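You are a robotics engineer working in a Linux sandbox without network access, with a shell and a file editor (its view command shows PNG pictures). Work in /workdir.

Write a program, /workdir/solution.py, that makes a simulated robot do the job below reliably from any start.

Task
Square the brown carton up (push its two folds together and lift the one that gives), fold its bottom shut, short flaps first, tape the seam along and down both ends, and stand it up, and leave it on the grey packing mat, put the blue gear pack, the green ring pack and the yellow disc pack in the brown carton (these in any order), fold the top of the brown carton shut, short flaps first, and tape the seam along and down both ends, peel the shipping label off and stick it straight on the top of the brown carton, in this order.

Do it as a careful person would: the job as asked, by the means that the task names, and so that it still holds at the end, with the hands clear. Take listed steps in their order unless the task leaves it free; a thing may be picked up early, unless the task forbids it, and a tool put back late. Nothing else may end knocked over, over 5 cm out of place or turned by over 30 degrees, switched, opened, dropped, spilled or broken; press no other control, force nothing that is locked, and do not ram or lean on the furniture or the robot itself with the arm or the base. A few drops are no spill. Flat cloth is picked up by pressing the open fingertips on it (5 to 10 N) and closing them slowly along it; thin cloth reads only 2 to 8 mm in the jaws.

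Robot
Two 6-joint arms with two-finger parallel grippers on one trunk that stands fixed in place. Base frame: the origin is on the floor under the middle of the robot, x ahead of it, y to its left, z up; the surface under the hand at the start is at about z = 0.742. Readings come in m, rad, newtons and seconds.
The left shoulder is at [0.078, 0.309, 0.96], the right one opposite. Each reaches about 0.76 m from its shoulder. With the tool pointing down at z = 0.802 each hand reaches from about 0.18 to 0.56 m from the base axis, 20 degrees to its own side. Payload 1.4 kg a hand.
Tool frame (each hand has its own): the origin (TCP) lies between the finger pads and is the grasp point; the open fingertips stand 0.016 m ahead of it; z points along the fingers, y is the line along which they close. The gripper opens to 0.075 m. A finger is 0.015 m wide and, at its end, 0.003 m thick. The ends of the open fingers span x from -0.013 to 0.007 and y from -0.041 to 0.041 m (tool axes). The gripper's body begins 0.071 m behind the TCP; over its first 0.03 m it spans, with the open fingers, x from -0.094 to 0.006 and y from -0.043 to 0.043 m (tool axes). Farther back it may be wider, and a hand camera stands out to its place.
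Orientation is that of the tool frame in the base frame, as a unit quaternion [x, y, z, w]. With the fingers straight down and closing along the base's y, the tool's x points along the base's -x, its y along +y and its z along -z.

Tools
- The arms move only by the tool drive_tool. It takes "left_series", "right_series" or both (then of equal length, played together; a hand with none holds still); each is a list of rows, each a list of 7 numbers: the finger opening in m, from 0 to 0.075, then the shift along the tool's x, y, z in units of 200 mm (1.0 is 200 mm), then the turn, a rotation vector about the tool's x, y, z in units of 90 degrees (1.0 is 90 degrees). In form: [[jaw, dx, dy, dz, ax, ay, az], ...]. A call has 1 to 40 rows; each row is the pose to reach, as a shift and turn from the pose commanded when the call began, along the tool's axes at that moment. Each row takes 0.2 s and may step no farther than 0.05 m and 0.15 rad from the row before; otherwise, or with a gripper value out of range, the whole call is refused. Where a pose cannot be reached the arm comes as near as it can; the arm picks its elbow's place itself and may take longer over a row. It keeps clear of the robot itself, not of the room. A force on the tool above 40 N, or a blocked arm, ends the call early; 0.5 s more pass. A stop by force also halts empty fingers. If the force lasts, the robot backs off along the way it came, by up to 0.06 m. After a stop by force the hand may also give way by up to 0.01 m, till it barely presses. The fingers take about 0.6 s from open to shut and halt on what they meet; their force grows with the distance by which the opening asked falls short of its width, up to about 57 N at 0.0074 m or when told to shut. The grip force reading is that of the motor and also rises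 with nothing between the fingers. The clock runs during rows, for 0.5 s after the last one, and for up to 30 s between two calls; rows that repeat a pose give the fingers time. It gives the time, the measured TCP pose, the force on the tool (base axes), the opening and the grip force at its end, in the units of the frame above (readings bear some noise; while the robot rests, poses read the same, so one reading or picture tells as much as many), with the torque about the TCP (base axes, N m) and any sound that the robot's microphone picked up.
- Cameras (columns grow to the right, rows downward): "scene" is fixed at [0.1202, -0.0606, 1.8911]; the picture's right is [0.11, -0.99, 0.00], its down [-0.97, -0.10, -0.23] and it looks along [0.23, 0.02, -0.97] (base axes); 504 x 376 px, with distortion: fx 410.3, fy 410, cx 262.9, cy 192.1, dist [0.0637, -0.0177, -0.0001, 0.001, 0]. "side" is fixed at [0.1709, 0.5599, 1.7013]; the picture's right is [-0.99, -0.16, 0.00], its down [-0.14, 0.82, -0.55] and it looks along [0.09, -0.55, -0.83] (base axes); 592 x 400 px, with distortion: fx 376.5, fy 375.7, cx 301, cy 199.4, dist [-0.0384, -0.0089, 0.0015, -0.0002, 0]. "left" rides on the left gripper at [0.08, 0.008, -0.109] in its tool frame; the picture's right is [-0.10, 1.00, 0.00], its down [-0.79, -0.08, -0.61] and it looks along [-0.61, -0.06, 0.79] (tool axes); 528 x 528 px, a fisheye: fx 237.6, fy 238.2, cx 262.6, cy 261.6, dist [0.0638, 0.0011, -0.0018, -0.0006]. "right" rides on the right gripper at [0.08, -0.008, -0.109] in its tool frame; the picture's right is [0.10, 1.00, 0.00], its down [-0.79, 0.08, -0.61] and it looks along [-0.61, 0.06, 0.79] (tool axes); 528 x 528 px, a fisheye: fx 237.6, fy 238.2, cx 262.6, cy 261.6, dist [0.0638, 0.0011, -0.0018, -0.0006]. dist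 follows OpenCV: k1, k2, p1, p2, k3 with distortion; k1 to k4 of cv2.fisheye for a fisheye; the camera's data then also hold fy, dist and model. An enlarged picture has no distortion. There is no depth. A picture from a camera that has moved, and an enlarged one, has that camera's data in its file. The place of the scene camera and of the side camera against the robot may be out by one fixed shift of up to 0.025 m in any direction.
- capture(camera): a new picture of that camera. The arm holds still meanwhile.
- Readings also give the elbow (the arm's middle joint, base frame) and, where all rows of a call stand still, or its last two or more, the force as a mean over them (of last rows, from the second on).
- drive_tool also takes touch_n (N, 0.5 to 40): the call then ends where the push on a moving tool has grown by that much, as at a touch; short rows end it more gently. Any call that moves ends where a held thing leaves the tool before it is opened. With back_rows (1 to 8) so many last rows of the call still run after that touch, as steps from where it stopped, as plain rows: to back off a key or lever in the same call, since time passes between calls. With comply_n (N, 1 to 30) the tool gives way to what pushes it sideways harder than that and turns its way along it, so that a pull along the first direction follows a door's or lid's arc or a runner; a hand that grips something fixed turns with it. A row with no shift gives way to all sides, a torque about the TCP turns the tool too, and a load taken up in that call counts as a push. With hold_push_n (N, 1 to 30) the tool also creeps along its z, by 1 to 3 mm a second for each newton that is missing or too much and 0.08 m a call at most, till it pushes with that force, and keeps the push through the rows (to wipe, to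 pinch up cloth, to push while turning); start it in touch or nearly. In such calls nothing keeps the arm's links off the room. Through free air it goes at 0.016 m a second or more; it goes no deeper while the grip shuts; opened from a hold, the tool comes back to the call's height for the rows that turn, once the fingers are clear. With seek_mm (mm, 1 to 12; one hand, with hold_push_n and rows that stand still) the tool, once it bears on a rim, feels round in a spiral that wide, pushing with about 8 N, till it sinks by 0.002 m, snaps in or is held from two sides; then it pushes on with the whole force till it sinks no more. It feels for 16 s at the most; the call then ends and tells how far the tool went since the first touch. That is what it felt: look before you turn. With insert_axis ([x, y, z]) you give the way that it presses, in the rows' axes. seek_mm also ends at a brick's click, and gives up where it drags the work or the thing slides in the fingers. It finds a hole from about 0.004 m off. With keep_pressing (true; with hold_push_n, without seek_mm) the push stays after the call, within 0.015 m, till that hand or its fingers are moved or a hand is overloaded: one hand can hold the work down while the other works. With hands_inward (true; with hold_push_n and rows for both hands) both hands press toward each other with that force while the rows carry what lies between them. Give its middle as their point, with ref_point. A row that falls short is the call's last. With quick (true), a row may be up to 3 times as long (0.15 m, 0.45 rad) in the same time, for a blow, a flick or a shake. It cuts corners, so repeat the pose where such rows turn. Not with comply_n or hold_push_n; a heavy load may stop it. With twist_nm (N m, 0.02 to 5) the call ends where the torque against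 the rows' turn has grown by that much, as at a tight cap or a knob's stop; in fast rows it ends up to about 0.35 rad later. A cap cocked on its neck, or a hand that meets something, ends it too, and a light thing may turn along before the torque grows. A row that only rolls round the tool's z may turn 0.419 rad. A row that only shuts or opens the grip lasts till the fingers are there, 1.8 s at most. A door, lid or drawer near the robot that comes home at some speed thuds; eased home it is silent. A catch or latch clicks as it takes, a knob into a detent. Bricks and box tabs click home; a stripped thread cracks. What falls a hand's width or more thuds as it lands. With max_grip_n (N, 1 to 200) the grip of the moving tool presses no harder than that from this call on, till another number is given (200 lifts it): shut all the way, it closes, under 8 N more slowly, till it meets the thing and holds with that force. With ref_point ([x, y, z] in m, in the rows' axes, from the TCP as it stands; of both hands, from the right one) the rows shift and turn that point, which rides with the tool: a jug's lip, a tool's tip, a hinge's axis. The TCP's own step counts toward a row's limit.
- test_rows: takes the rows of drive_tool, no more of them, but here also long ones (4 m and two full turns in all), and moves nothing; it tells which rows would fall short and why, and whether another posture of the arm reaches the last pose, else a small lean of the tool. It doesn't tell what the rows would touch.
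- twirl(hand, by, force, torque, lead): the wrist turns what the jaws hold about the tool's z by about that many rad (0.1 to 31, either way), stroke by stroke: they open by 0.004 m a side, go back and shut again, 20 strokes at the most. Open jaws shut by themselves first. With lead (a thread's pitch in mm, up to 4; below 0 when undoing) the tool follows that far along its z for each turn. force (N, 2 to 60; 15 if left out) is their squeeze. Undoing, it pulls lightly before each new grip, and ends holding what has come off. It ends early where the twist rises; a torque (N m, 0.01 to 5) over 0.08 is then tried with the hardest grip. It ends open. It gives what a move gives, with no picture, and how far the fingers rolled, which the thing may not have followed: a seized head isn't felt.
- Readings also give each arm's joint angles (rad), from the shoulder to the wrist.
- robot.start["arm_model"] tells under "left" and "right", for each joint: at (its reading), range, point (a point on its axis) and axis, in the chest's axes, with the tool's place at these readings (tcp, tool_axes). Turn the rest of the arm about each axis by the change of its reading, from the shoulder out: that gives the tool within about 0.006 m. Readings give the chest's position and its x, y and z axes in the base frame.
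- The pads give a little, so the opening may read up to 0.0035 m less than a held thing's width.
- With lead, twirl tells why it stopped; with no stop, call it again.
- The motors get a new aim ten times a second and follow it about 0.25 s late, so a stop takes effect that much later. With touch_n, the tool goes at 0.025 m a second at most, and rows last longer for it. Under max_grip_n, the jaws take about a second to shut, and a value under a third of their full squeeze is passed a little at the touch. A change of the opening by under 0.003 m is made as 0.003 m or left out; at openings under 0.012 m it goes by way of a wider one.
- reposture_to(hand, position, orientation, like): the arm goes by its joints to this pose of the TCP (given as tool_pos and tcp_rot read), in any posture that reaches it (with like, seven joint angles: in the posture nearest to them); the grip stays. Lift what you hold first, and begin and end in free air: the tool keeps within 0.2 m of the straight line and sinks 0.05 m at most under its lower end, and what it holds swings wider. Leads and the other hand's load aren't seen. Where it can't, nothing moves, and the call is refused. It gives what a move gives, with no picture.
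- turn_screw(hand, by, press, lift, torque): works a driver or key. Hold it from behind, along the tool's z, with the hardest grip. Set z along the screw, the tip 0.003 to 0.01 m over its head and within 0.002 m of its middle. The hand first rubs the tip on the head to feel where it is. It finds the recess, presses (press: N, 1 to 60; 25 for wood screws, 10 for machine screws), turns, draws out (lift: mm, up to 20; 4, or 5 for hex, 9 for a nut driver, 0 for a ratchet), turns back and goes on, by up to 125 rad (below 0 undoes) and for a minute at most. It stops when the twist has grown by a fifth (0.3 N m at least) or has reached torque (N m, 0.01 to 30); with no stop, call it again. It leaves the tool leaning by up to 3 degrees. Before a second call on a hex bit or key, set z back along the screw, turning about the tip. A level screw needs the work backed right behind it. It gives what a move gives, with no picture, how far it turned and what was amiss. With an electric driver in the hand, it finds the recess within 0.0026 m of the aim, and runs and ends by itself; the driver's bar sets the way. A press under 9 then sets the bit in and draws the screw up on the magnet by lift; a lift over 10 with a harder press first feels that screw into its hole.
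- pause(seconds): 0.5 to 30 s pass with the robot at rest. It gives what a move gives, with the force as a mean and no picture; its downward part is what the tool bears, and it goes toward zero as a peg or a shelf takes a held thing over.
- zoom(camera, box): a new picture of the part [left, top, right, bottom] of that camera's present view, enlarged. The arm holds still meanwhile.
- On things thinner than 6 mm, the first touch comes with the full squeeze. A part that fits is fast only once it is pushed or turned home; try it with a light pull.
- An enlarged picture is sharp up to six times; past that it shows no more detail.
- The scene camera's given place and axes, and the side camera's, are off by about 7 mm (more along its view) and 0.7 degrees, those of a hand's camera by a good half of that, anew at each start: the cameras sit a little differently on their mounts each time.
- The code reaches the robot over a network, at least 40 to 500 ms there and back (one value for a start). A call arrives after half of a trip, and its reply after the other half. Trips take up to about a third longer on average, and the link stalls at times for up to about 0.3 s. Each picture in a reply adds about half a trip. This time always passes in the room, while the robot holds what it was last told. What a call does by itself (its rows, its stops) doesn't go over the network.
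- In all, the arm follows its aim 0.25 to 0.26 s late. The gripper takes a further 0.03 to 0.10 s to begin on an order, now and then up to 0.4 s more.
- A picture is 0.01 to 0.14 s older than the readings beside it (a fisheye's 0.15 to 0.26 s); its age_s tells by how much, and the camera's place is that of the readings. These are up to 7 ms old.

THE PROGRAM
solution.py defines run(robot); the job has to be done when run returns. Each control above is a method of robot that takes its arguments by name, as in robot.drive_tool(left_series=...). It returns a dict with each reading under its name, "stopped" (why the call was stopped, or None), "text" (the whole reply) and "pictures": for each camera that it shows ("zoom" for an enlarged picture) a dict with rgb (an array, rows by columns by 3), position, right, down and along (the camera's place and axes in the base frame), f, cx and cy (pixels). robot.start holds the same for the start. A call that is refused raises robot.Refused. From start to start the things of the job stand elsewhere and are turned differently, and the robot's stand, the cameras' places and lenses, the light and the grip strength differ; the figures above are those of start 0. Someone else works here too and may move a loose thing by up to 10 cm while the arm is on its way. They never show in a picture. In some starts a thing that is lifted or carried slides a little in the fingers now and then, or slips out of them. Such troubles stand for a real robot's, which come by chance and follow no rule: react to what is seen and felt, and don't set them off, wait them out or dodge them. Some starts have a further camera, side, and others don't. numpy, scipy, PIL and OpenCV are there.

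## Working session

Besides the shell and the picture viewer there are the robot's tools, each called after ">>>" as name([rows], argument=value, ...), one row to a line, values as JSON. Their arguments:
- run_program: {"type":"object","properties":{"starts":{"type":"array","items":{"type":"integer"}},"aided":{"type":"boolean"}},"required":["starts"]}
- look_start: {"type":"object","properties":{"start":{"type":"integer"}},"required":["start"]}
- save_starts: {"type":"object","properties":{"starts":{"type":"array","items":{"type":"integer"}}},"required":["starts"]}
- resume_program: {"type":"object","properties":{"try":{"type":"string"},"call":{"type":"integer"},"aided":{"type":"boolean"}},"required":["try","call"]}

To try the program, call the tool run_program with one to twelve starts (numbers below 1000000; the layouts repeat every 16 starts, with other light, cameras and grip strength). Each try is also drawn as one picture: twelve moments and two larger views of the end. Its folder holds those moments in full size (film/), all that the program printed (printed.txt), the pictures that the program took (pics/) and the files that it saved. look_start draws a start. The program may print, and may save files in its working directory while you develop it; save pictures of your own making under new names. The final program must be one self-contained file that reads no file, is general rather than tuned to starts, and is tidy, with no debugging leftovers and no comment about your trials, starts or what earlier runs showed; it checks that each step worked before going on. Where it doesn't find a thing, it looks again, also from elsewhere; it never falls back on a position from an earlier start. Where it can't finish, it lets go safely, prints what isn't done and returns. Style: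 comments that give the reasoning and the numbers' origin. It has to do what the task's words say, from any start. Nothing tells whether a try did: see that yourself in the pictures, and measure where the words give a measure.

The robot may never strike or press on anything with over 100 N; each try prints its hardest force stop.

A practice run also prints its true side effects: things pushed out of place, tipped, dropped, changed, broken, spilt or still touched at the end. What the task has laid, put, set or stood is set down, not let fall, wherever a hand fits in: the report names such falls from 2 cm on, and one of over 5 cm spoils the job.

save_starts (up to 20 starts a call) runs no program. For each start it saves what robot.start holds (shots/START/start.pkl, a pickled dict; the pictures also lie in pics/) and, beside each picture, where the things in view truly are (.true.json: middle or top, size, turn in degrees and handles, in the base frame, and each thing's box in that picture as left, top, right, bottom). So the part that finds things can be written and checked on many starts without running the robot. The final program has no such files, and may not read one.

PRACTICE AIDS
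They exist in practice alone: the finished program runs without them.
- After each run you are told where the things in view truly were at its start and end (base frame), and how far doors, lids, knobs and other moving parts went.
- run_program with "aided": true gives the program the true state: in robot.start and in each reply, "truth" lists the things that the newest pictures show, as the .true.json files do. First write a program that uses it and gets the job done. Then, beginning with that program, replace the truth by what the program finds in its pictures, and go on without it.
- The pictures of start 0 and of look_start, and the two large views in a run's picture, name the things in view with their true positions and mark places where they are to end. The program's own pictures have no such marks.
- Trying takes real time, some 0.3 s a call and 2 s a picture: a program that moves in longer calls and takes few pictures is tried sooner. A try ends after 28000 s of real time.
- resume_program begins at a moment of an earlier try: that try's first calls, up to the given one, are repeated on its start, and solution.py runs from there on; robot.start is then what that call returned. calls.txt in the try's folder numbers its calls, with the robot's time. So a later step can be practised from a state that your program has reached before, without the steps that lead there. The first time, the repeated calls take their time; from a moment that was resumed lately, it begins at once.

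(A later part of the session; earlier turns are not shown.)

```bash
cd /workdir && cat prog/p1_arm.py prog/p2_drive.py
```

```text
# ---------------------------------------------------------------------------------------------------------
# The arms: kinematics, shape and softness
# ---------------------------------------------------------------------------------------------------------
MIRROR = {"left": -1, "right": 1}
# Link sizes and joint ranges are those of robot.start["arm_model"], without its idle third joint.
ARM_BASE = {"left": vec(0.06, 0.3, 0.96), "right": vec(0.06, -0.3, 0.96)}
UPPER_ARM, FOREARM, WRIST_DROP = vec(0, 0, 0.264), vec(0.245, 0, 0.06), 0.074
SHOULDER_OUT, WRIST_TO_TCP = 0.02, vec(0.044, 0, 0.1663)
JOINT_LOW = vec(-2.583, -1.536, 0.035, -1.536, 0.035, -2.059)
JOINT_HIGH = vec(3.019, 2.059, 3.054, 1.536, 3.107, 2.059)
DOWN = np.diag([-1.0, 1.0, -1.0])
OPEN = 0.075
TIP = vec(0, 0, 0.016)

# Identified from the lag of the joint readings behind their commands: stiffness (N m/rad), the dead band
# that friction leaves (rad), and how that band widens with the joint's load (rad/N m).
STIFFNESS = vec(80, 80, 80, 10, 10, 10)
DEAD_BAND = vec(0.0068, 0.009, 0.003, 0.020, 0.0185, 0.015)
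DEAD_BAND_PER_LOAD = vec(0, 0.002, 0.0033, 0.004, 0, 0)
DROOP = vec(0, 0.0003, 0.0008, 0, 0, 0)
# Identified from hand pictures of the mat: play (rad) and give (rad/N m) between motor and link.
PLAY = np.radians([0.17, 0.09, 0.04, 0.07, 0.16, 0.15])
GIVE = np.radians([0.05, 0.05, 0.03, 0.45, 0.65, 0.7])
# What differs from one day to the next, and by about how much: six joint offsets, the shift and turn of the
# arm's base, and the shift and turn of the camera on its mount.
ERROR_MEAN = np.r_[np.zeros(9), 0, np.radians(-0.9), 0, np.zeros(6)]
ERROR_SD = np.r_[np.radians([0.5, 0.6, 0.6, 3, 2.5, 2.5]), 0.025, 0.025, 0.008, np.radians([0.25, 0.5, 1.5]),
                 np.full(3, 0.0045), np.radians([0.5] * 3)]


def attitude(azimuth, tilt, roll=0):
    """Tool axes: from straight down the fingers tilt toward the azimuth. At roll 0 the camera is below."""
    return turn(Z, azimuth) @ turn(Y, -np.asarray(tilt)) @ turn(Z, roll) @ DOWN


def holding(p, R, point=TIP):
    """The tool pose with axes R that brings the tool's point to p."""
    return pose(p - (R @ np.asarray(point)[..., None])[..., 0], R)


def chain(name, q):
    """Tool pose, and each joint's axis and a point on it."""
    s, q = MIRROR[name], np.asarray(q)
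    yaw = spin(Z, s * q[..., 0])
    forearm = yaw @ spin(Y, q[..., 1] + q[..., 2] - math.pi / 2)
    wrist = forearm @ spin(Y, q[..., 3] - math.pi / 2)
    R = wrist @ spin(X, -s * (q[..., 4] - math.pi / 2)) @ spin(Z, -s * q[..., 5]) @ DOWN
    shoulder = ARM_BASE[name] + yaw[..., 0] * SHOULDER_OUT
    elbow = shoulder + yaw @ spin(Y, q[..., 1]) @ UPPER_ARM
    upper_wrist = elbow + forearm @ FOREARM
    lower_wrist = upper_wrist - wrist[..., 2] * WRIST_DROP
    across = yaw[..., 1]
    joint_axes = np.stack([s * yaw[..., 2], across, across, across, -s * wrist[..., 0], s * R[..., 2]], -2)
    pivots = np.stack([0 * shoulder + ARM_BASE[name], shoulder, elbow, upper_wrist, lower_wrist, lower_wrist], -2)
    return pose(lower_wrist + R @ WRIST_TO_TCP, R), joint_axes, pivots


def solve(name, T):
    """Elbow-up joint angles for a tool pose, and how far the arm is from being stretched out (about rad)."""
    s = MIRROR[name]
    w = place(T) - axes(T) @ WRIST_TO_TCP - ARM_BASE[name]
    yaw = np.arctan2(w[..., 1], w[..., 0])
    M = spin(Z, -yaw) @ axes(T) @ DOWN
    pitch = np.arctan2(M[..., 0, 2], M[..., 2, 2])
    out = norm(w[..., :2]) - SHOULDER_OUT + WRIST_DROP * np.sin(pitch)
    up = w[..., 2] + WRIST_DROP * np.cos(pitch)
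    a, b, c = norm(UPPER_ARM), norm(FOREARM), np.hypot(out, up)
    bend = np.arccos(np.clip((c * c - a * a - b * b) / (2 * a * b), -1, 1))
    shoulder = np.arctan2(out, up) - np.arctan2(b * np.sin(bend), a + b * np.cos(bend))
    elbow = bend + math.atan2(FOREARM[2], FOREARM[0])
    q = [s * yaw, shoulder, elbow, wrap(pitch - shoulder - elbow + math.pi, 2 * math.pi),
         math.pi / 2 + s * np.arcsin(np.clip(M[..., 1, 2], -1, 1)), -s * np.arctan2(M[..., 1, 0], M[..., 1, 1])]
    return np.stack(q, -1), (a + b - c) * 10


def beads(start, end, count, radius):
    """A row of spheres (x, y, z, radius)."""
    return np.c_[np.linspace(start, end, count), np.full(count, radius)]


def camera_place(name):
    return vec(0.08, -MIRROR[name] * 0.008, -0.109)


def hand_spheres(name, gap):
    """The hand in its tool frame, measured in pictures: two tapering fingers, their carriages, the rail, the
    motor and the camera on its stalk."""
    finger = np.vstack([beads((0.005, 0.002, 0.006), (0.007, 0.002, -0.05), 5, 0.002),
                        beads((-0.015, 0.002, 0.004), (-0.09, 0.002, -0.05), 6, 0.002),
                        beads((0.004, 0.006, 0.003), (0.006, 0.033, -0.05), 5, 0.002),
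                        beads((-0.015, 0.006, 0.003), (-0.06, 0.033, -0.05), 5, 0.002),
                        beads((0.004, 0.002, 0.014), (-0.006, 0.002, 0.014), 2, 0.002),
                        beads((0, 0.026, -0.062), (-0.092, 0.026, -0.062), 5, 0.012)]) + vec(0, gap / 2, 0, 0)
    rail = [beads((-0.002, y, -0.08), (-0.086, y, -0.08), 4, 0.012) for y in (-0.033, 0, 0.033)]
    return np.vstack([finger, finger * vec(1, -1, 1, 1), *rail,
                      beads((-0.044, 0, -0.115), (-0.044, 0, -0.175), 3, 0.033),
                      beads((0, 0, -0.12), (0.06, 0, -0.115), 4, 0.009), np.r_[camera_place(name), 0.018]])


HAND_SPHERES = len(hand_spheres("left", 0))


def leading(R, direction):
    """The corner of the shut fingertips that lies foremost in a direction, in the tool's frame."""
    corners = np.array([(x, y, TIP[2]) for x in (-0.008, 0.005) for y in (-0.003, 0.003)])
    return corners[np.argmax((np.asarray(direction)[..., None, :] @ R @ corners.T)[..., 0, :], -1)]


def rise_of(R, points):
    """How far points of the tool lie above the lowest corner of its shut fingertips."""
    return (R @ (points - leading(R, -Z))[..., None])[..., 2, 0]


def carry_spheres(T, spheres):
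    centres = carry(T, spheres[:, :3])
    return np.concatenate([centres, np.broadcast_to(spheres[:, 3:], centres.shape[:-1] + (1,))], -1)


class Arm:
    """One arm: what it reads, what it was told, and the model that links both to where the hand truly is."""

    def __init__(self, name):
        self.name = name
        self.error, self.error_cov = ERROR_MEAN, np.diag(ERROR_SD ** 2)
        self.reading = self.q = self.gap = self.force = None
        self.command = None                     # the pose that the robot was last told, as it reads poses
        self.aim = None                         # the true pose that was meant by it
        self.in_step = False                    # False after a stop, when the command is only roughly known
        self.jaw = OPEN
        self.tints = []                         # the colour cast of its camera, picture by picture
        self.lean = np.zeros(6)                 # -1..1: on which side of its dead band each joint trails
        self.push, self.point = np.zeros(3), TIP    # the force that the tool is to exert, and where
        self.release()

    def take_load(self, mass, centre, spheres):
        self.mass, self.mass_centre, self.load_spheres = mass, centre, spheres

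    def release(self):
        self.take_load(0, TIP, np.zeros((0, 4)))

    def base(self, error=None):
        error = self.error if error is None else error
        return nudged(pose(ARM_BASE[self.name]), error[6:12]) @ pose(-ARM_BASE[self.name])

    def set_error(self, error):
        """With a new model, the standing command means another pose."""
        meant = self.joints(self.aim)[0] - self.error[:6]
        self.error, self.aim = error, self.pose_at(meant, error)

    def torques(self, q, push):
        """Joint torques from the arm's own weight (link masses estimated), and from the load and the push."""
        T, joint_axes, pivots = chain(self.name, q)

        def of(point, force, joints=6):
            return (np.cross(point - pivots, force) * joint_axes).sum(1) * (np.arange(6) < joints)

        links = [((pivots[j] + pivots[j + 1]) / 2, mass, j + 1) for j, mass in ((1, 1.2), (2, 0.9), (3, 0.45))]
        links += [(pivots[4], 0.35, 5), (carry(T, (-0.035, 0, -0.1)), 0.75, 6)]
        own = sum(of(centre, -9.81 * mass * Z, joints) for centre, mass, joints in links)
        return own, of(carry(T, self.mass_centre), -9.81 * self.mass * Z) + of(carry(T, self.point), -push)

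    def link_angles(self):
        """The links' angles by the readings, but for the joint offsets."""
        return self.q - PLAY * self.lean + GIVE * sum(self.torques(self.q, self.push))

    def pose_at(self, link_angles, error):
        return self.base(error) @ chain(self.name, link_angles + error[:6])[0]

    @property
    def pose(self):
        return self.pose_at(self.link_angles(), self.error)

    def where(self):
        return carry(self.pose, self.point)

    def lag(self):
        return carry(self.aim, self.point) - self.where()

    def joints(self, T):
        """True joint angles for true tool poses, and the room (rad) that is left to the nearest limit."""
        q, slack = solve(self.name, inverse(self.base()) @ T)
        read = q - self.error[:6]
        return q, np.minimum(np.minimum(read - JOINT_LOW, JOINT_HIGH - read).min(-1), slack)

    def tool(self, q):
        return self.base() @ chain(self.name, q)[0]

    def spheres(self, q, gap=None):
        """The arm, the hand and its load as spheres, for true joint angles."""
        T, joint_axes, pivots = chain(self.name, q)
        shoulder, elbow, upper, lower = (pivots[..., j, :] for j in (1, 2, 3, 4))
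        out = -MIRROR[self.name] * joint_axes[..., 4, :]
        along = unit(upper - elbow)
        raised = elbow + 0.058 * unit(np.cross(along, joint_axes[..., 1, :])) + 0.014 * along
        rows = [(lower + out * 0.04, lower + out * 0.075, 2, 0.034), (upper, upper + out * 0.06, 2, 0.036),
                (raised, upper, 6, 0.036), ((shoulder + elbow) / 2, elbow, 3, 0.045)]
        links = np.stack([np.concatenate([a + (b - a) * u, 0 * a[..., :1] + radius], -1)
                          for a, b, count, radius in rows for u in np.linspace(0, 1, count)], -2)
        hand = np.vstack([hand_spheres(self.name, self.jaw if gap is None else gap), self.load_spheres])
        spheres = np.concatenate([carry_spheres(T, hand), links], -2)
        spheres[..., :3] = spheres[..., :3] @ axes(self.base()).T + place(self.base())
        return spheres

    def body(self):
        return self.spheres(self.joints(self.aim)[0])

    def bearable(self, push, most):
        """The push, cut down to `most` N and to 2 N m at the wrist. Beyond that, the command lies so far ahead
        of the soft wrist that the robot takes the arm for blocked."""
        q = self.joints(self.aim)[0]
        load, pushing = self.torques(q, 0 * push)[1][3:], (self.torques(q, push)[1] - self.torques(q, 0 * push)[1])[3:]
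        return push * min(1, most / (norm(push) + 1e-9), *((2 - load * np.sign(pushing)) / (np.abs(pushing) + 1e-9)))

    def command_for(self, q, push, before):
        """The command that brings the links to q with the tool exerting `push`: it leads the joints by their
        dead band, on the side toward which they go, and by their load over their stiffness."""
        self.lean = np.clip(self.lean + (q - before) / 0.002, -1, 1)
        own, load = self.torques(q, push)
        motor = q - self.error[:6] + PLAY * self.lean - GIVE * (own + load)
        band = DEAD_BAND + DEAD_BAND_PER_LOAD * np.abs(own + load)
        told = np.clip(motor + band * self.lean - DROOP * own - load / STIFFNESS, JOINT_LOW + 0.01, JOINT_HIGH - 0.01)
        told[2] = max(told[2], 0.3)     # short of the stretched arm, which the robot calls out of reach
        return chain(self.name, told)[0]


# ---------------------------------------------------------------------------------------------------------
# Keeping clear. Obstacles are boxes (pose, half sizes), by name.
# ---------------------------------------------------------------------------------------------------------
def box_gaps(spheres, box):
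    frame, half = box
    outside = np.abs((spheres[..., :3] - place(frame)) @ axes(frame)) - half
    return norm(np.maximum(outside, 0)) + np.minimum(outside.max(-1), 0) - spheres[..., 3]


def sphere_gap(spheres, others):
    """Least gap between each set of spheres of a stack and one other set."""
    a, b = spheres[..., :3], others[:, :3]
    squares = (a * a).sum(-1)[..., None] + (b * b).sum(-1) - 2 * a @ b.T
    return (np.sqrt(np.maximum(squares, 0)) - spheres[..., 3:] - others[:, 3]).min((-1, -2))


def gaps(spheres, boxes, other_arm):
    """Least gap to each box and, last, to the other arm."""
    return np.stack([box_gaps(spheres, box).min(-1) for box in boxes] + [sphere_gap(spheres, other_arm)], -1)


def plan_path(arm, goal, boxes, other_arm, margin):
    """A joint path to `goal` by two trees that grow toward each other (RRT-connect), then cut short. It
    keeps the margin from everything that its two ends keep it from."""
    start = arm.joints(arm.aim)[0]
    rng = np.random.default_rng(0)
    weight = vec(0.5, 0.45, 0.35, 0.25, 0.2, 0.12)      # about how far the hand moves per rad of each joint
    at_ends = gaps(arm.spheres(np.array([start, goal])), boxes, other_arm)

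    def free(a, b):
        q = np.linspace(a, b, int(norm((b - a) * weight) / 0.012) + 2)
        # Near an end that lies closer to something, the margin shrinks to what that end has.
        eased = [gap - 0.003 + 0.15 * norm((q - end) * weight)[:, None] for gap, end in zip(at_ends, (start, goal))]
        return (gaps(arm.spheres(q), boxes, other_arm) >= np.minimum(margin, np.minimum(*eased))).all()

    def branch(tree, node):
        return branch(tree, node[1]) + [node[0]] if node else []

    if free(start, goal):
        return [start, goal]
    low = np.maximum(np.minimum(start, goal) - 0.7, JOINT_LOW + arm.error[:6] + vec(0, 0, 0.4, 0.1, 0.1, 0.1))
    high = np.minimum(np.maximum(start, goal) + 0.7, JOINT_HIGH + arm.error[:6] - 0.1)
    trees = [[(start, None)], [(goal, None)]]
    for count in range(3000):
        tree, facing = trees[count % 2], trees[1 - count % 2]
        target = rng.uniform(low, high)
        near = min(tree, key=lambda node: norm((node[0] - target) * weight))
        new = near[0] + (target - near[0]) * min(1, rng.uniform(0.03, 0.25) / norm((target - near[0]) * weight))
        if free(near[0], new):
            tree.append((new, near))
            meet = min(facing, key=lambda node: norm((node[0] - new) * weight))
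            if free(new, meet[0]):
                path = (branch(tree, tree[-1]) + branch(facing, meet)[::-1])[::1 - 2 * (count % 2)]
                break
    else:
        raise Mishap(f"the {arm.name} hand finds no free way")
    for _ in range(25):
        i, j = np.sort(rng.integers(0, len(path) - 1, 2))
        a, b = (path[k] + (path[k + 1] - path[k]) * rng.random() for k in (i, j))
        if i < j and free(a, b):
            path = path[:i + 1] + [a, b] + path[j + 1:]
    return path


# ---------------------------------------------------------------------------------------------------------
# Driving the arms
# ---------------------------------------------------------------------------------------------------------
FAR_AWAY = np.array([[9.0, 0, 0, 0]])       # stands for the other arm where that will have made room
SOFTNESS = 110                              # N/m; a little less than the least stiffness measured at the tool


def only(good, ways):
    """Puts the ways that aren't good out of reach, so that no plan takes them."""
    return shifted(ways, ~good[:, None, None] * Z * 9)


class Rig:
    """Both arms and the room round them."""

    def __init__(self, robot):
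        self.robot = robot
        self.left, self.right = self.arms = Arm("left"), Arm("right")
        self.heard, self.mat, self.rng = [], None, np.random.default_rng(0)
        self.things = []                        # those that rest on the table and have been found
        # The robot's own crossbar and mast, measured in pictures; the rest is added as it is seen.
        self.boxes = {"crossbar": (pose((0.025, 0, 0.828)), vec(0.14, 0.43, 0.034)),
                      "mast": (pose((-0.06, 0, 1.2)), vec(0.045, 0.045, 0.4)),
                      "table": (pose((0.7, 0, MAT_Z - 0.1)), vec(0.6, 1.2, 0.1))}
        self.read(robot.start)
        self.lose_step(self.arms)

    def other(self, arm):
        return self.right if arm is self.left else self.left

    def read(self, reply):
        for arm in self.arms:
            if arm.name + "_tool_pos" in reply:
                arm.reading = pose(reply[arm.name + "_tool_pos"],
                                   Rotation.from_quat(reply[arm.name + "_tcp_rot"]).as_matrix())
                arm.q = solve(arm.name, arm.reading)[0]     # finer than the rounded joint readings
                arm.gap, arm.force = reply[arm.name + "_finger_gap"], vec(*reply[arm.name + "_ft_force"])
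        self.heard += [line for line in reply.get("text", "").splitlines() if line.startswith("heard")]
        return reply

    def lose_step(self, arms):
        """After a stop the robot commands about the pose where the hand stands."""
        for arm in arms:
            arm.push, arm.lean, arm.in_step = np.zeros(3), np.zeros(6), False
            arm.command, arm.aim = arm.reading, arm.pose

    def regain_step(self, arm):
        """Rows are relative to the last command; naming a pose outright makes that known exactly again."""
        T = arm.reading
        try:
            self.read(self.robot.reposture_to(hand=arm.name, position=place(T).tolist(),
                                              orientation=Rotation.from_matrix(axes(T)).as_quat().tolist()))
        except self.robot.Refused:
            return
        arm.command, arm.aim, arm.in_step = T, arm.pose, True

    def move(self, ways, pushes=None, step=0.03, rest=0, least=1, **options):
        """Leads each arm of `ways` through its true poses, with equally many for both. `pushes` are the forces
        that the tools exert there (or, given once, at the end). A row covers `step` at most, each stretch has
        `least` rows or more, and `rest` more rows stand still at the end."""
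        ways = {arm: list(np.reshape(way, (-1, 4, 4))) for arm, way in ways.items()}
        count = max(map(len, ways.values()))
        forces, commands = {}, {arm: [] for arm in ways}
        for arm in ways:
            push = np.asarray((pushes or {}).get(arm, arm.push), float)
            forces[arm] = push if push.ndim == 2 else np.linspace(arm.push, push, count + 1)[1:]
        for i in range(count):
            twists = [twist_between(arm.aim, way[i]) for arm, way in ways.items()]
            rows = max(least, *(math.ceil(max(norm(t[:3]) / step, norm(t[3:]) / 0.12) - 1e-6) for t in twists))
            for arm, way in ways.items():
                before = arm.joints(arm.aim)[0]
                for share in np.arange(1, rows + 1) / rows:
                    q = arm.joints(blend(arm.aim, way[i], share))[0]
                    commands[arm].append(arm.command_for(q, arm.push + (forces[arm][i] - arm.push) * share, before))
                    before = q
                arm.aim, arm.push = way[i], forces[arm][i]
        self.send(commands, rest, options)

    def send(self, commands, rest, options):
        """Cuts the commands into rows that the robot takes (0.05 m, 0.15 rad, 40 a call) and plays them."""
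        rows = {arm: [arm.command] for arm in commands}
        for poses in zip(*commands.values()):
            twists = [twist_between(rows[arm][-1], T) for arm, T in zip(commands, poses)]
            count = max(1, *(math.ceil(max(norm(t[:3]) / 0.048, norm(t[3:]) / 0.145)) for t in twists))
            for arm, twist in zip(commands, twists):
                rows[arm] += [nudged(rows[arm][-1], twist * k / count) for k in range(1, count + 1)]
        rows = {arm: poses[1:] + poses[-1:] * rest for arm, poses in rows.items()}
        for first in range(0, max(map(len, rows.values())), 40):
            series = {}
            for arm, poses in rows.items():
                steps = inverse(arm.command) @ np.array(poses[first:first + 40])
                series[arm.name + "_series"] = np.c_[np.full(len(steps), arm.jaw), place(steps) / 0.2,
                                                     to_rotvec(axes(steps)) / (math.pi / 2)].tolist()
                arm.command = poses[first:first + 40][-1]
            try:
                reply = self.read(self.robot.drive_tool(**series, **options))
            except self.robot.Refused as refusal:
                self.lose_step(rows)
                raise Mishap(f"a move was refused ({refusal})")
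            if reply["stopped"] or "out of reach" in reply["text"]:
                self.lose_step(rows if "out of reach" in reply["text"] else self.arms)
                raise Mishap(f"a move was cut short ({reply['stopped'] or 'out of reach'})")

    def follow(self, arm, way, pushes, most, tolerance):
        """Leads a pressing tool through a way, and yields the number of each pose that it has reached. The pushes
        are the least that it takes: where the tool falls behind, it pushes harder that way (`most` N at the most),
        and keeps that up till it has caught up. It ends early where even that leaves it far behind."""
        more = np.zeros(3)
        for k, (T, push) in enumerate(zip(way, pushes)):
            for _ in range(7):
                self.move({arm: T}, {arm: arm.bearable(push + more, most)}, step=0.007, least=2)
                lag, ahead = arm.lag(), max(-arm.lag() @ unit(push), 0)
                more = (arm.push - push + lag * min(1.5 * SOFTNESS, 2.5 / norm(lag))) * (ahead < 1.5 * tolerance)
                more -= min(more @ unit(push), 0) * unit(push)
                behind = norm(lag + ahead * unit(push))
                if behind < tolerance:
                    break
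            traced(self, [arm, self.other(arm)], k)  #dev
            if behind > 3.5 * tolerance:
                return
            yield k

    def shift(self, arm, by, push=None, **options):
        self.move({arm: shifted(arm.aim, by)}, None if push is None else {arm: push}, **options)

    def set_jaw(self, arm, opening, **options):
        arm.jaw = opening
        self.move({arm: arm.aim}, rest=3, **options)

    def obstacles(self, but=()):
        """The boxes to keep clear of, without those of the things and fixtures named in `but`."""
        return ([box for name, box in self.boxes.items() if name not in but]
                + [box for thing in self.things if thing.name not in but for box in thing.boxes()])

    def freedom(self, arm, tools, gap=None, touched=(), but=(), beside=None, tip=0.02):
        """How well the arm can take each of a stack of tool poses: 1 is amply, under 0 not at all. Ample are
        0.2 rad from a joint's limit, 0.04 m from the other arm (which may be given as the spheres `beside`), and
        0.02 m from the room, less toward the fingertips. Their last `tip` may touch the table and `touched`."""
        q, room = arm.joints(tools)
        free, able = room / 0.2, room > 0
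        spheres = arm.spheres(q[able], gap)
        behind = ((carry(tools[able], TIP)[:, None] - spheres[..., :3]) * tools[able][:, None, :3, 2]).sum(-1)
        behind[:, HAND_SPHERES:] = 1
        ample = np.clip(0.2 * behind, 0.005, 0.02)
        shares = [box_gaps(spheres, box) / ample for box in self.obstacles([*but, "table"])]
        shares += [np.where(behind < tip, 1, box_gaps(spheres, box) / ample)
                   for box in [*touched, self.boxes["table"]]]
        apart = sphere_gap(spheres, self.other(arm).body() if beside is None else beside)
        free[able] = np.min([free[able], np.min(shares, (0, 2)), (apart - 0.01) / 0.03], 0)
        return np.minimum(free, 1)

    def plan(self, arm, what, make, ranges, checks, **scene):
        """Searches for a good way to do something. `make` turns columns of values from the `ranges` (least, best,
        most; without a best one, all are as good) into a stack of ways, each a few tool poses, and further stacks.
        `checks` names the poses to check, with those arguments of `freedom` in which they differ from `scene`.
        Gives the best way and what belongs to it."""
        low, best, high = np.transpose([r if len(r) == 3 else (r[0], np.mean(r), r[1]) for r in ranges])
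        wished = np.array([len(r) == 3 for r in ranges])
        shares = self.rng.uniform(-1, 1, (600, len(best))) * np.linspace(0, 1, 600)[:, None] ** (0.4 * wished)

        def merit():
            return np.where(free > 0, np.sqrt(np.abs(free)), 2 * free) - (shares ** 2 * wished).sum(1) / 8

        for spread in (0.3, 0.25, 0.2, 0.15, 0.1, 0.1, 0.05):
            values = best + shares * np.where(shares < 0, best - low, high - best)
            made = make(*values.T)
            ways = made[0][:, list(checks)]
            q, room = arm.joints(ways)
            steps = twist_between(ways[:, :-1], ways[:, 1:])
            jumps = np.abs(np.diff(q, axis=1)).max(-1) - 6 * norm(steps[..., :3]) - 1.5 * norm(steps[..., 3:])
            free = np.minimum(np.minimum(room.min(1), 0.5 - jumps.max(1, initial=0)) / 0.2, 1)
            # Reach is quick to check and bounds the merit, so only promising ways are checked against the room.
            checked = np.zeros(len(ways), bool)
            while checked.sum() < 240 and not checked[np.argsort(-merit())[:8]].all():
                some = np.argsort(np.where(checked, np.inf, -merit()))[:40]
                checked[some] = True
                for k, special in enumerate(checks.values()):
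                    free[some] = np.minimum(free[some], self.freedom(arm, ways[some, k], **{**scene, **special}))
            top = np.argsort(np.where(checked, -merit(), np.inf))[:8]
            if free[top[0]] > (0.9 if spread > 0.2 else 0.5) and merit()[top[0]] > 0.75 - (0.3 - spread) * 4:
                break
            more = shares[self.rng.choice(top, 200)] + self.rng.normal(0, spread, (200, len(best)))
            shares = np.vstack([shares[top], np.clip(more, -1, 1)])
        explain(self, arm, what, ways[top[0]], free[top[0]], values[top[0]], checks, scene)  #dev
        if free[top[0]] < 0.1:
            raise Mishap(f"the {arm.name} hand has no room to {what}")
        return [column[top[0]] for column in made]

    def park(self, arm, jaw=None):
        """Out to its own side, clear of the other arm's work."""
        s = MIRROR[arm.name]
        self.travel(arm, pose((0.27, -s * 0.47, 1.03), attitude(-s * 30, 15)), jaw)

    def travel(self, arm, goal, jaw=None, but=(), margin=0.02):
        """Takes the hand to a pose by a free way. `but` names what it need not keep clear of."""
        if not arm.in_step:
            self.regain_step(arm)
        q, room = arm.joints(goal)
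        if room < 0:
            raise Mishap(f"the {arm.name} hand can't reach a pose")
        jaw = arm.jaw if jaw is None else jaw
        arm.jaw = max(arm.jaw, jaw)     # planned with the wider of the two openings
        path = plan_path(arm, q, self.obstacles(but), self.other(arm).body(), margin)
        arm.jaw, way = jaw, []
        for a, b in zip(path, path[1:]):
            way += list(arm.tool(np.linspace(a, b, int(np.abs(b - a).max() / 0.1) + 2)[1:]))
        self.move({arm: way}, {arm: np.zeros(3)}, step=0.04, rest=1)

    def settle(self, arm, T, tolerance=0.001, **options):
        """Goes to a pose in free air and works off what the joints' friction leaves over."""
        self.move({arm: T}, rest=1, **options)
        for _ in range(3):
            miss = carry(T, arm.point) - arm.where()
            if np.abs(miss).max() < tolerance:
                break
            self.shift(arm, 0.7 * miss, rest=1)
```

```bash
cd /workdir && cat prog/p0_geometry.py prog/p4_things.py
```

```text
"""Squares, tapes, fills, shuts and labels a carton with two soft arms.

The arms' readings are off by some degrees, so the outline of the packing mat serves as a calibration target:
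each hand picture refines a model of where that hand truly is. All places below are in the base frame as
that model sees it, in metres; angles are in degrees unless they are joint angles. Each step of the job looks,
acts, looks again and is repeated if the carton is not as it should be.
"""
import copy
import itertools
import math

import cv2
import numpy as np
from scipy import ndimage
from scipy.spatial.transform import Rotation


class Mishap(Exception):
    """A step went wrong in a way that a new look and another attempt may mend."""


def first_of(attempt, options):
    """What the attempt gives for the first of the options with which it doesn't fail."""
    for option in options[:-1]:
        try:
            return attempt(option)
        except Mishap:
            continue
    return attempt(options[-1])


# ---------------------------------------------------------------------------------------------------------
# Geometry. Poses are 4 x 4 matrices; most helpers also take stacks of them.
# ---------------------------------------------------------------------------------------------------------
X, Y, Z = np.eye(3)


def vec(*values):
    return np.array(values, float)


def norm(v):
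    return np.linalg.norm(v, axis=-1)


def unit(v):
    return v / (norm(v)[..., None] + 1e-12)


def sind(angle):
    return np.sin(np.radians(angle))


def cosd(angle):
    return np.cos(np.radians(angle))


def wrap(angle, period=360):
    return (angle + period / 2) % period - period / 2


def heading(v):
    return np.degrees(np.arctan2(v[..., 1], v[..., 0]))


def spin(axis, radians):
    """Turn about a unit axis (Rodrigues' formula), for one angle or an array of them."""
    k = np.array([[0, -axis[2], axis[1]], [axis[2], 0, -axis[0]], [-axis[1], axis[0], 0]])
    a = np.asarray(radians, float)[..., None, None]
    return np.eye(3) + np.sin(a) * k + (1 - np.cos(a)) * (k @ k)


def turn(axis, degrees):
    return spin(axis, np.radians(degrees))


def from_rotvec(v):
    v = np.asarray(v, float)
    return Rotation.from_rotvec(v.reshape(-1, 3)).as_matrix().reshape(v.shape + (3,))


def to_rotvec(R):
    return Rotation.from_matrix(R.reshape(-1, 3, 3)).as_rotvec().reshape(R.shape[:-1])


def pose(p, R=np.eye(3)):
    p = np.asarray(p, float)
    T = np.zeros(np.broadcast_shapes(p.shape[:-1], R.shape[:-2]) + (4, 4))
    T[..., :3, :3], T[..., :3, 3], T[..., 3, 3] = R, p, 1
    return T


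def place(T):
    return T[..., :3, 3]


def axes(T):
    return T[..., :3, :3]


def inverse(T):
    R = np.swapaxes(axes(T), -1, -2)
    return pose(-(R @ place(T)[..., None])[..., 0], R)


def carry(T, points):
    """Points given in the frame T, in the outer frame. A stack of frames gives a stack of results."""
    points = np.asarray(points, float)
    if points.ndim == 1:
        return axes(T) @ points + place(T)
    return points @ np.swapaxes(axes(T), -1, -2) + place(T)[..., None, :]


def shifted(T, by):
    return pose(place(T) + by, axes(T))


def nudged(T, twist):
    """T shifted by twist[:3] and turned about its own origin by the rotation vector twist[3:]."""
    return pose(place(T) + twist[..., :3], from_rotvec(twist[..., 3:]) @ axes(T))


def twist_between(A, B):
    return np.concatenate([place(B) - place(A), to_rotvec(axes(B) @ np.swapaxes(axes(A), -1, -2))], -1)


def blend(A, B, share):
    return nudged(A, twist_between(A, B) * share)


def flat_pose(x, y, yaw, z):
    return pose(np.stack(np.broadcast_arrays(x, y, z), -1), turn(Z, yaw))


def slope(function, x, step=1e-5):
    """Derivative of a function of a vector, with the vector's index last."""
    here = function(x)
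    return np.stack([(function(x + step * d) - here) / step for d in np.eye(len(x))], -1)


# ---------------------------------------------------------------------------------------------------------
# The things of the job, as sets of boxes that are fitted to the pictures
# ---------------------------------------------------------------------------------------------------------
def cast(eye, points, frames, halves):
    """Where the rays from the eye through the points enter each box: 1 is at the point, inf is a miss."""
    turned = np.swapaxes(axes(frames), -1, -2).astype(np.float32)
    start = turned @ (eye - place(frames))[..., None].astype(np.float32)
    pace = 1 / (turned @ (points - eye).T.astype(np.float32) + 1e-9)
    middle, reach = -start * pace, halves[:, :, None].astype(np.float32) * np.abs(pace)
    enter, leave = (middle - reach).max(-2), (middle + reach).min(-2)
    return np.where((enter < leave) & (enter > 0), enter, np.float32(np.inf))


def box_edges(halves, spacing):
    """Points along the edges of boxes: the box's number, the place, the direction, and both faces' normals."""
    rows = []
    for part, half in enumerate(halves):
        for k, i, j in itertools.product(range(3), (-1, 1), (-1, 1)):
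            along, one, two = np.roll(np.eye(3), -k, 0) * vec(1, i, j)[:, None]
            count = int(2 * half[k] / spacing)
            rows += [np.r_[part, (one + two + along * u) * half, along, one, two]
                     for u in (np.arange(count) + 0.5) / max(count, 1) * 2 - 1]
    rows = np.array(rows)
    return (rows[:, 0].astype(int), *np.split(rows[:, 1:], 4, 1))


class Thing:
    """A rigid thing. `parts` are its boxes: colour, pose in the thing's frame, half sizes. `unseen` are more
    boxes, which count only for keeping clear."""

    def __init__(self, name, parts, rest_z, spacing=0.006, unseen=()):
        self.name, self.rest_z, self.unseen = name, rest_z, unseen
        self.colours, self.local, self.halves = (np.array(column) for column in zip(*parts))
        self.edges = box_edges(self.halves, spacing)
        self.pose, self.form = None, np.zeros(0)        # `form` holds the angles of what can move in it
        self.share = 0                                  # of its outline that fitted at the last look
        self.doubt = None

    def layout(self, form):
        return self.local

    def frames(self, x):
        """The poses of its boxes, for a twist from where it is thought to be, followed by a form."""
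        return nudged(self.pose, x[..., :6])[..., None, :, :] @ self.layout(x[..., 6:])

    def boxes(self):
        return list(zip(self.pose @ self.layout(self.form), self.halves)) + [
            (self.pose @ frame, half) for frame, half in self.unseen]

    def corners(self):
        signs = np.array(list(itertools.product((-1, 1), repeat=3)))
        return np.vstack([carry(frame, signs * half) for frame, half in self.boxes()])

    def outline(self, view, frames):
        """The visible edges beyond which the camera sees the room, another colour or something well behind."""
        part, local, along, one, two = self.edges
        eye, R = place(view.frame), axes(frames)[part]
        points, first, second = (np.einsum("nij,nj->ni", R, v) for v in (local, one, two))
        points += place(frames)[part]
        rim = ((eye - points) * first).sum(1) * ((eye - points) * second).sum(1) < 0
        part, local, along, one, two, points, first, second = (
            column[rim] for column in (*self.edges, points, first, second))
        inside, outside = (cast(eye, points + way * (first + second), frames, self.halves) for way in (-5e-4, 5e-4))
        distance = norm(points - eye)
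        alone = np.isinf(outside.min(0)) | (self.colours[outside.argmin(0)] != self.colours[part])
        keep = ((1 - inside.min(0)) * distance < 0.004) & (alone | ((outside.min(0) - 1) * distance > 0.015))
        colours, alone = self.colours[part[keep]], alone[keep]

        def accept(log_inside, log_outside):
            good = np.zeros(log_inside.shape[:-1], bool)
            for colour in set(colours):
                mine = colours == colour
                good[mine] = view.coloured(log_inside[mine], colour) & ~(
                    alone[mine, None] & view.coloured(log_outside[mine], colour))
            return good

        return part[keep], local[keep], along[keep], (one + two)[keep], accept

    def likeness(self, views, spread, rng):
        """A score for guesses: the rays through the thing that show its colour, less those that don't."""
        corners = self.corners()
        points = rng.uniform(corners.min(0) - spread - 0.015, corners.max(0) + spread + 0.015, (300, 3))
        shown = [np.array([view.shows(points, colour) for colour in self.colours]) for view in views]
        rays = np.arange(len(points))
        most = max(sum((s[0] > 0).sum() for s in shown), 20)

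        def score(guesses):
            total = 0
            for view, colours in zip(views, shown):
                depth = cast(place(view.frame), points, self.frames(guesses), self.halves)
                total = total + (colours[depth.argmin(-2), rays] * np.isfinite(depth.min(-2))).sum(-1)
            return total / most

        return lambda guesses: np.concatenate([score(g) for g in np.array_split(guesses, len(guesses) // 100 + 1)])

    def fit(self, views, sd, counts=(), reaches=(6, 4, 3, 2)):
        """Corrects pose and form, which may be off by about `sd` (a twist, then the form's angles). With
        `counts` a rough search by its colour comes first."""
        x = mean = np.r_[np.zeros(6), self.form]
        cov, rng = np.diag(np.square(sd)), np.random.default_rng(0)
        if counts:
            x = search(self.likeness(views, 1.5 * sd[:3], rng), mean, cov, counts, rng)
        x, cov, self.share = refine(views, self.frames, self.outline, x, mean, cov, reaches)
        self.pose, self.form, self.doubt = nudged(self.pose, x[:6]), x[6:], np.sqrt(np.diag(cov))
        return self.share

    def spot(self, views, mat):
        """Where on the table most pictures show its colour, at about the height of its middle."""
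        points = carry(mat, np.moveaxis(np.mgrid[-0.2:0.3:0.008, -0.56:0.6:0.008, 0:1], 0, -1)[:, :, 0])
        points[..., 2] = self.rest_z
        votes = np.array([view.shows(points, self.colours[0]) for view in views])
        agreed = np.where(votes > 0, votes, 2 * votes).sum(0) / (np.abs(votes).sum(0) + 1)
        size = np.sort(self.halves[0])[1] / 0.008
        agreed = ndimage.gaussian_filter(np.maximum(agreed, 0), 0.7 * max(size, 2))
        return points[np.unravel_index(agreed.argmax(), agreed.shape)], agreed.max()


def on_table(shift, yaw):
    """The doubt of a pose on the table; its height and tilt are known but for errors of the cameras."""
    return np.r_[shift, shift, 0.0015, np.radians([0.5, 0.5, yaw])]


def nearest_views(views, point, count):
    return sorted((view for view in views if view.sees(point)), key=lambda v: norm(place(v.frame) - point))[:count]


# Sizes of the packs, the gun and the feeder were measured in pictures.
PACK_SIZES = {"blue": vec(0.092, 0.048, 0.028), "green": vec(0.094, 0.048, 0.03), "yellow": vec(0.05, 0.05, 0.028)}
# The gun's frame: x from the handle to the head, y away from the roller's side, z along the roll's axis.
ROLL, ROLLER, HANDLE = vec(0.0368, 0.009, 0.001), vec(0.1415, -0.0505, 0), vec(-0.087, -0.018, 0)
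# The feeder's frame: the label sticks out toward -y.
LABEL_HALF, LABEL_PLACE = vec(0.036, 0.023, 0.0003), vec(0, -0.06, 0.038)


def new_pack(colour):
    size = PACK_SIZES[colour]
    return Thing(colour + " pack", [(colour, np.eye(4), size / 2)], TABLE_Z + size[2] / 2, 0.004)


def new_gun():
    roll = [("orange", pose(ROLL, turn(Z, angle)), vec(0.0527, 0.0105, 0.024)) for angle in np.arange(8) * 22.5]
    return Thing("gun", roll + [("red", pose(HANDLE), vec(0.064, 0.0095, 0.0155))], TABLE_Z + 0.029,
                 unseen=[(pose((0.12, -0.04, 0)), vec(0.033, 0.023, 0.029))])


def new_feeder():
    parts = [("dark", np.eye(4), vec(0.06, 0.059, 0.0375)), ("white", pose(LABEL_PLACE), LABEL_HALF)]
    return Thing("feeder", parts, TABLE_Z + 0.0375, 0.004)


# The carton, measured in pictures: length and width between its creases, thickness, and the flaps' length.
# The long flaps' creases lie 4 mm farther out than those of the short ones.
LENGTH, WIDTH, THICK, FLAP = 0.22, 0.15, 0.0035, 0.075
LONG_CREASE, SHORT_CREASE = 0.0505, 0.0466
FORM = "shear", "front", "right", "back", "left"


class Carton(Thing):
    """Its frame has x along its length and z toward the end that is being worked on. That end points up when
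    the carton stands, and toward the flat pose's -y when it lies. The form holds the angle between its walls
    (90 when square), then the fold of the four flaps of that end and of the far end (0 open, 90 shut), in the
    order front (-y), right (+x), back, left."""

    def __init__(self):
        lengths, creases = (LENGTH, WIDTH) * 2, (LONG_CREASE, SHORT_CREASE) * 2
        walls = [vec(length, THICK, 2 * crease) / 2 for length, crease in zip(lengths, creases)]
        flaps = [vec(length - 0.007, THICK, FLAP) / 2 for length in lengths]
        super().__init__("carton", [("card", np.eye(4), half) for half in walls + flaps + flaps], MAT_Z, 0.008)
        self.form, self.standing = np.r_[2.0, np.zeros(8)], False

    def layout(self, form):
        shear, none = form[..., 0], 0 * form[..., 0]
        side = np.stack([cosd(shear), sind(shear), none], -1) * WIDTH / 2
        # A lying carton rests on its front wall, so its middle sinks as it shears.
        middle = np.stack([none, (sind(shear) - 1) * WIDTH / 2 * (not self.standing), none], -1)
        walls = np.stack([pose(middle + offset, turn(Z, angle)) for offset, angle in (
            (-side, none), (X * LENGTH / 2, shear), (side, none + 180), (-X * LENGTH / 2, shear + 180))], -3)
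        walls = walls @ pose(-Y * THICK / 2)
        creases = np.outer((LONG_CREASE, SHORT_CREASE) * 2, Z)
        near = walls @ pose(creases, turn(X, -form[..., 1:5])) @ pose(Z * FLAP / 2)
        far = walls @ pose(-creases, turn(X, form[..., 5:9])) @ pose(-Z * FLAP / 2)
        return np.concatenate([walls, near, far], -3)

    def posed(self, pose=None, **angles):
        """A copy that stands otherwise; `angles` may name shear, front, right, back and left."""
        other = copy.copy(self)
        other.pose = self.pose if pose is None else pose
        other.form = np.array([angles.get(name, now) for name, now in itertools.zip_longest(FORM, self.form)])
        return other

    def crease(self, flap):
        """The frame of a flap's crease, by name: x along it, y into the carton, z along the open flap."""
        side = FORM.index(flap) - 1
        return self.pose @ self.layout(self.form)[side] @ pose(Z * self.halves[side, 2])

    def angle(self, name):
        return self.form[FORM.index(name)]

    def scan(self, views, flap):
        """Tries every angle of a flap and keeps the one at which most edges show where they should."""
        def support(angle):
            frames = self.pose @ self.layout(self.posed(**{flap: angle}).form)
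            return sum(len(found[0]) - 0.5 * expected for found, expected in (
                match(view, self.outline, frames, 2) for view in views))

        angles = np.arange(-20, 125 if flap in ("left", "right") else 96, 2.5)
        supports = ndimage.gaussian_filter1d([support(angle) for angle in angles], 0.5)
        note('   scan', flap, fmt(supports - np.median(supports), 1), level=4)  #dev
        self.form = self.posed(**{flap: angles[supports.argmax()]}).form

    def lay(self, x, y, yaw, standing):
        """Thinks of it as resting on the mat there."""
        self.standing = standing
        height = LONG_CREASE + (THICK / 2 if self.form[5] > 45 else FLAP) if standing else WIDTH / 2 + THICK
        self.pose = flat_pose(x, y, yaw, MAT_Z + height) @ pose(0 * Z, turn(X, 0 if standing else 90))

    @property
    def yaw(self):
        return heading(self.pose[:3, 0])

    @property
    def foot(self):
        """The flat pose on the mat under its middle."""
        return flat_pose(*place(self.pose)[:2], self.yaw, MAT_Z)


def find_anywhere(thing, views, mat, good=0.55):
    """Finds a thing that rests on the table, wherever and however it is turned. Its colour tells about where
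    it is; the likeliest turns are then fitted one by one, till the share `good` of its outline fits."""
    point, agreed = thing.spot(views, mat)
    near = nearest_views(views, point, 4)
    thing.share = 0
    if agreed < 0.1 or not near:
        return 0
    if isinstance(thing, Carton):
        thing.lay(*point[:2], 0, thing.standing)
    else:
        thing.pose = pose(point)
    rng, size, start = np.random.default_rng(0), np.ptp(thing.corners(), axis=0).max(), (thing.pose, thing.form)
    guesses = np.tile(np.r_[np.zeros(6), thing.form], (8, 120, 1))
    guesses[..., 5] = (np.arange(8)[:, None] + rng.random((8, 120))) * math.pi / 4
    guesses[..., :3] = rng.normal(0, 0.008 + 0.1 * size, (8, 120, 3)) * (1, 1, 0) - spin(
        Z, guesses[..., 5]) @ (place(thing.local[0]) * (1, 1, 0))
    scores = thing.likeness(near, size * vec(0.3, 0.3, 0), rng)(np.vstack(guesses)).reshape(8, -1)
    fits = []
    for sector in np.argsort(-scores.max(1)):
        thing.pose, thing.form = nudged(start[0], guesses[sector, scores[sector].argmax(), :6]), start[1]
        thing.fit(near, np.r_[on_table(0.015, 12), np.full(len(thing.form), 0.5)], (300, 120, 120))
        fits.append((thing.share, thing.pose, thing.form))
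        if thing.share > good:
            break
    thing.share, thing.pose, thing.form = max(fits, key=lambda fit: fit[0])
    return thing.share


def face_flat_right(carton, views):
    """A flat carton's outline is the same after a half turn, but the dark slots between its upper flaps lie off
    its middle, toward the left fold."""
    darkness = []
    for way in (1, -1):
        lines = np.array([[(way * (WIDTH - LENGTH) / 2 + x, side * y, 0.011) for x in np.arange(-6, 7) * 0.002]
                          for side in (-1, 1) for y in np.arange(0.06, 0.12, 0.01)])
        points = carry(carton.foot, lines)
        dips = [(np.median(log, -1) - log.min(-1))[view.sees(points).all(-1)]
                for view in views for log in [view.sample(view.log[..., 1], view.project(points))]]
        darkness.append(np.concatenate(dips + [[0]]).mean())
    note('   slots', fmt(darkness, 1, 2), level=2)  #dev
    if darkness[1] > darkness[0]:
        carton.lay(*place(carton.pose)[:2], carton.yaw + 180, False)
        carton.fit(views, np.r_[on_table(0.004, 2), np.full(9, 0.5)])


def look_from(rig, arm, points, distance=(0.22, 0.42), elevation=(35, 80), avoid=()):
    """Takes the hand by a short way to where its camera shows the points and much of the mat's outline, and
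    takes a picture. It keeps away from the places of the views `avoid`."""
    tools, share = viewpoints(rig, arm, points, distance, elevation)
    if not len(tools):
        raise Mishap(f"the {arm.name} camera finds no place to look from")
    way = norm((arm.joints(tools)[0] - arm.joints(arm.aim)[0]) * (1, 1, 1, 0.6, 0.6, 0.4))
    merit = 4 * share + in_sight(arm, tools, carry(rig.mat, MAT_POINTS[::6])) - 0.5 * way
    for view in avoid:
        merit -= np.exp(-(norm(carry(tools, camera_place(arm.name)) - place(view.frame)) / 0.15) ** 2)
    rig.travel(arm, tools[merit.argmax()])
    return take_view(rig, arm)
```

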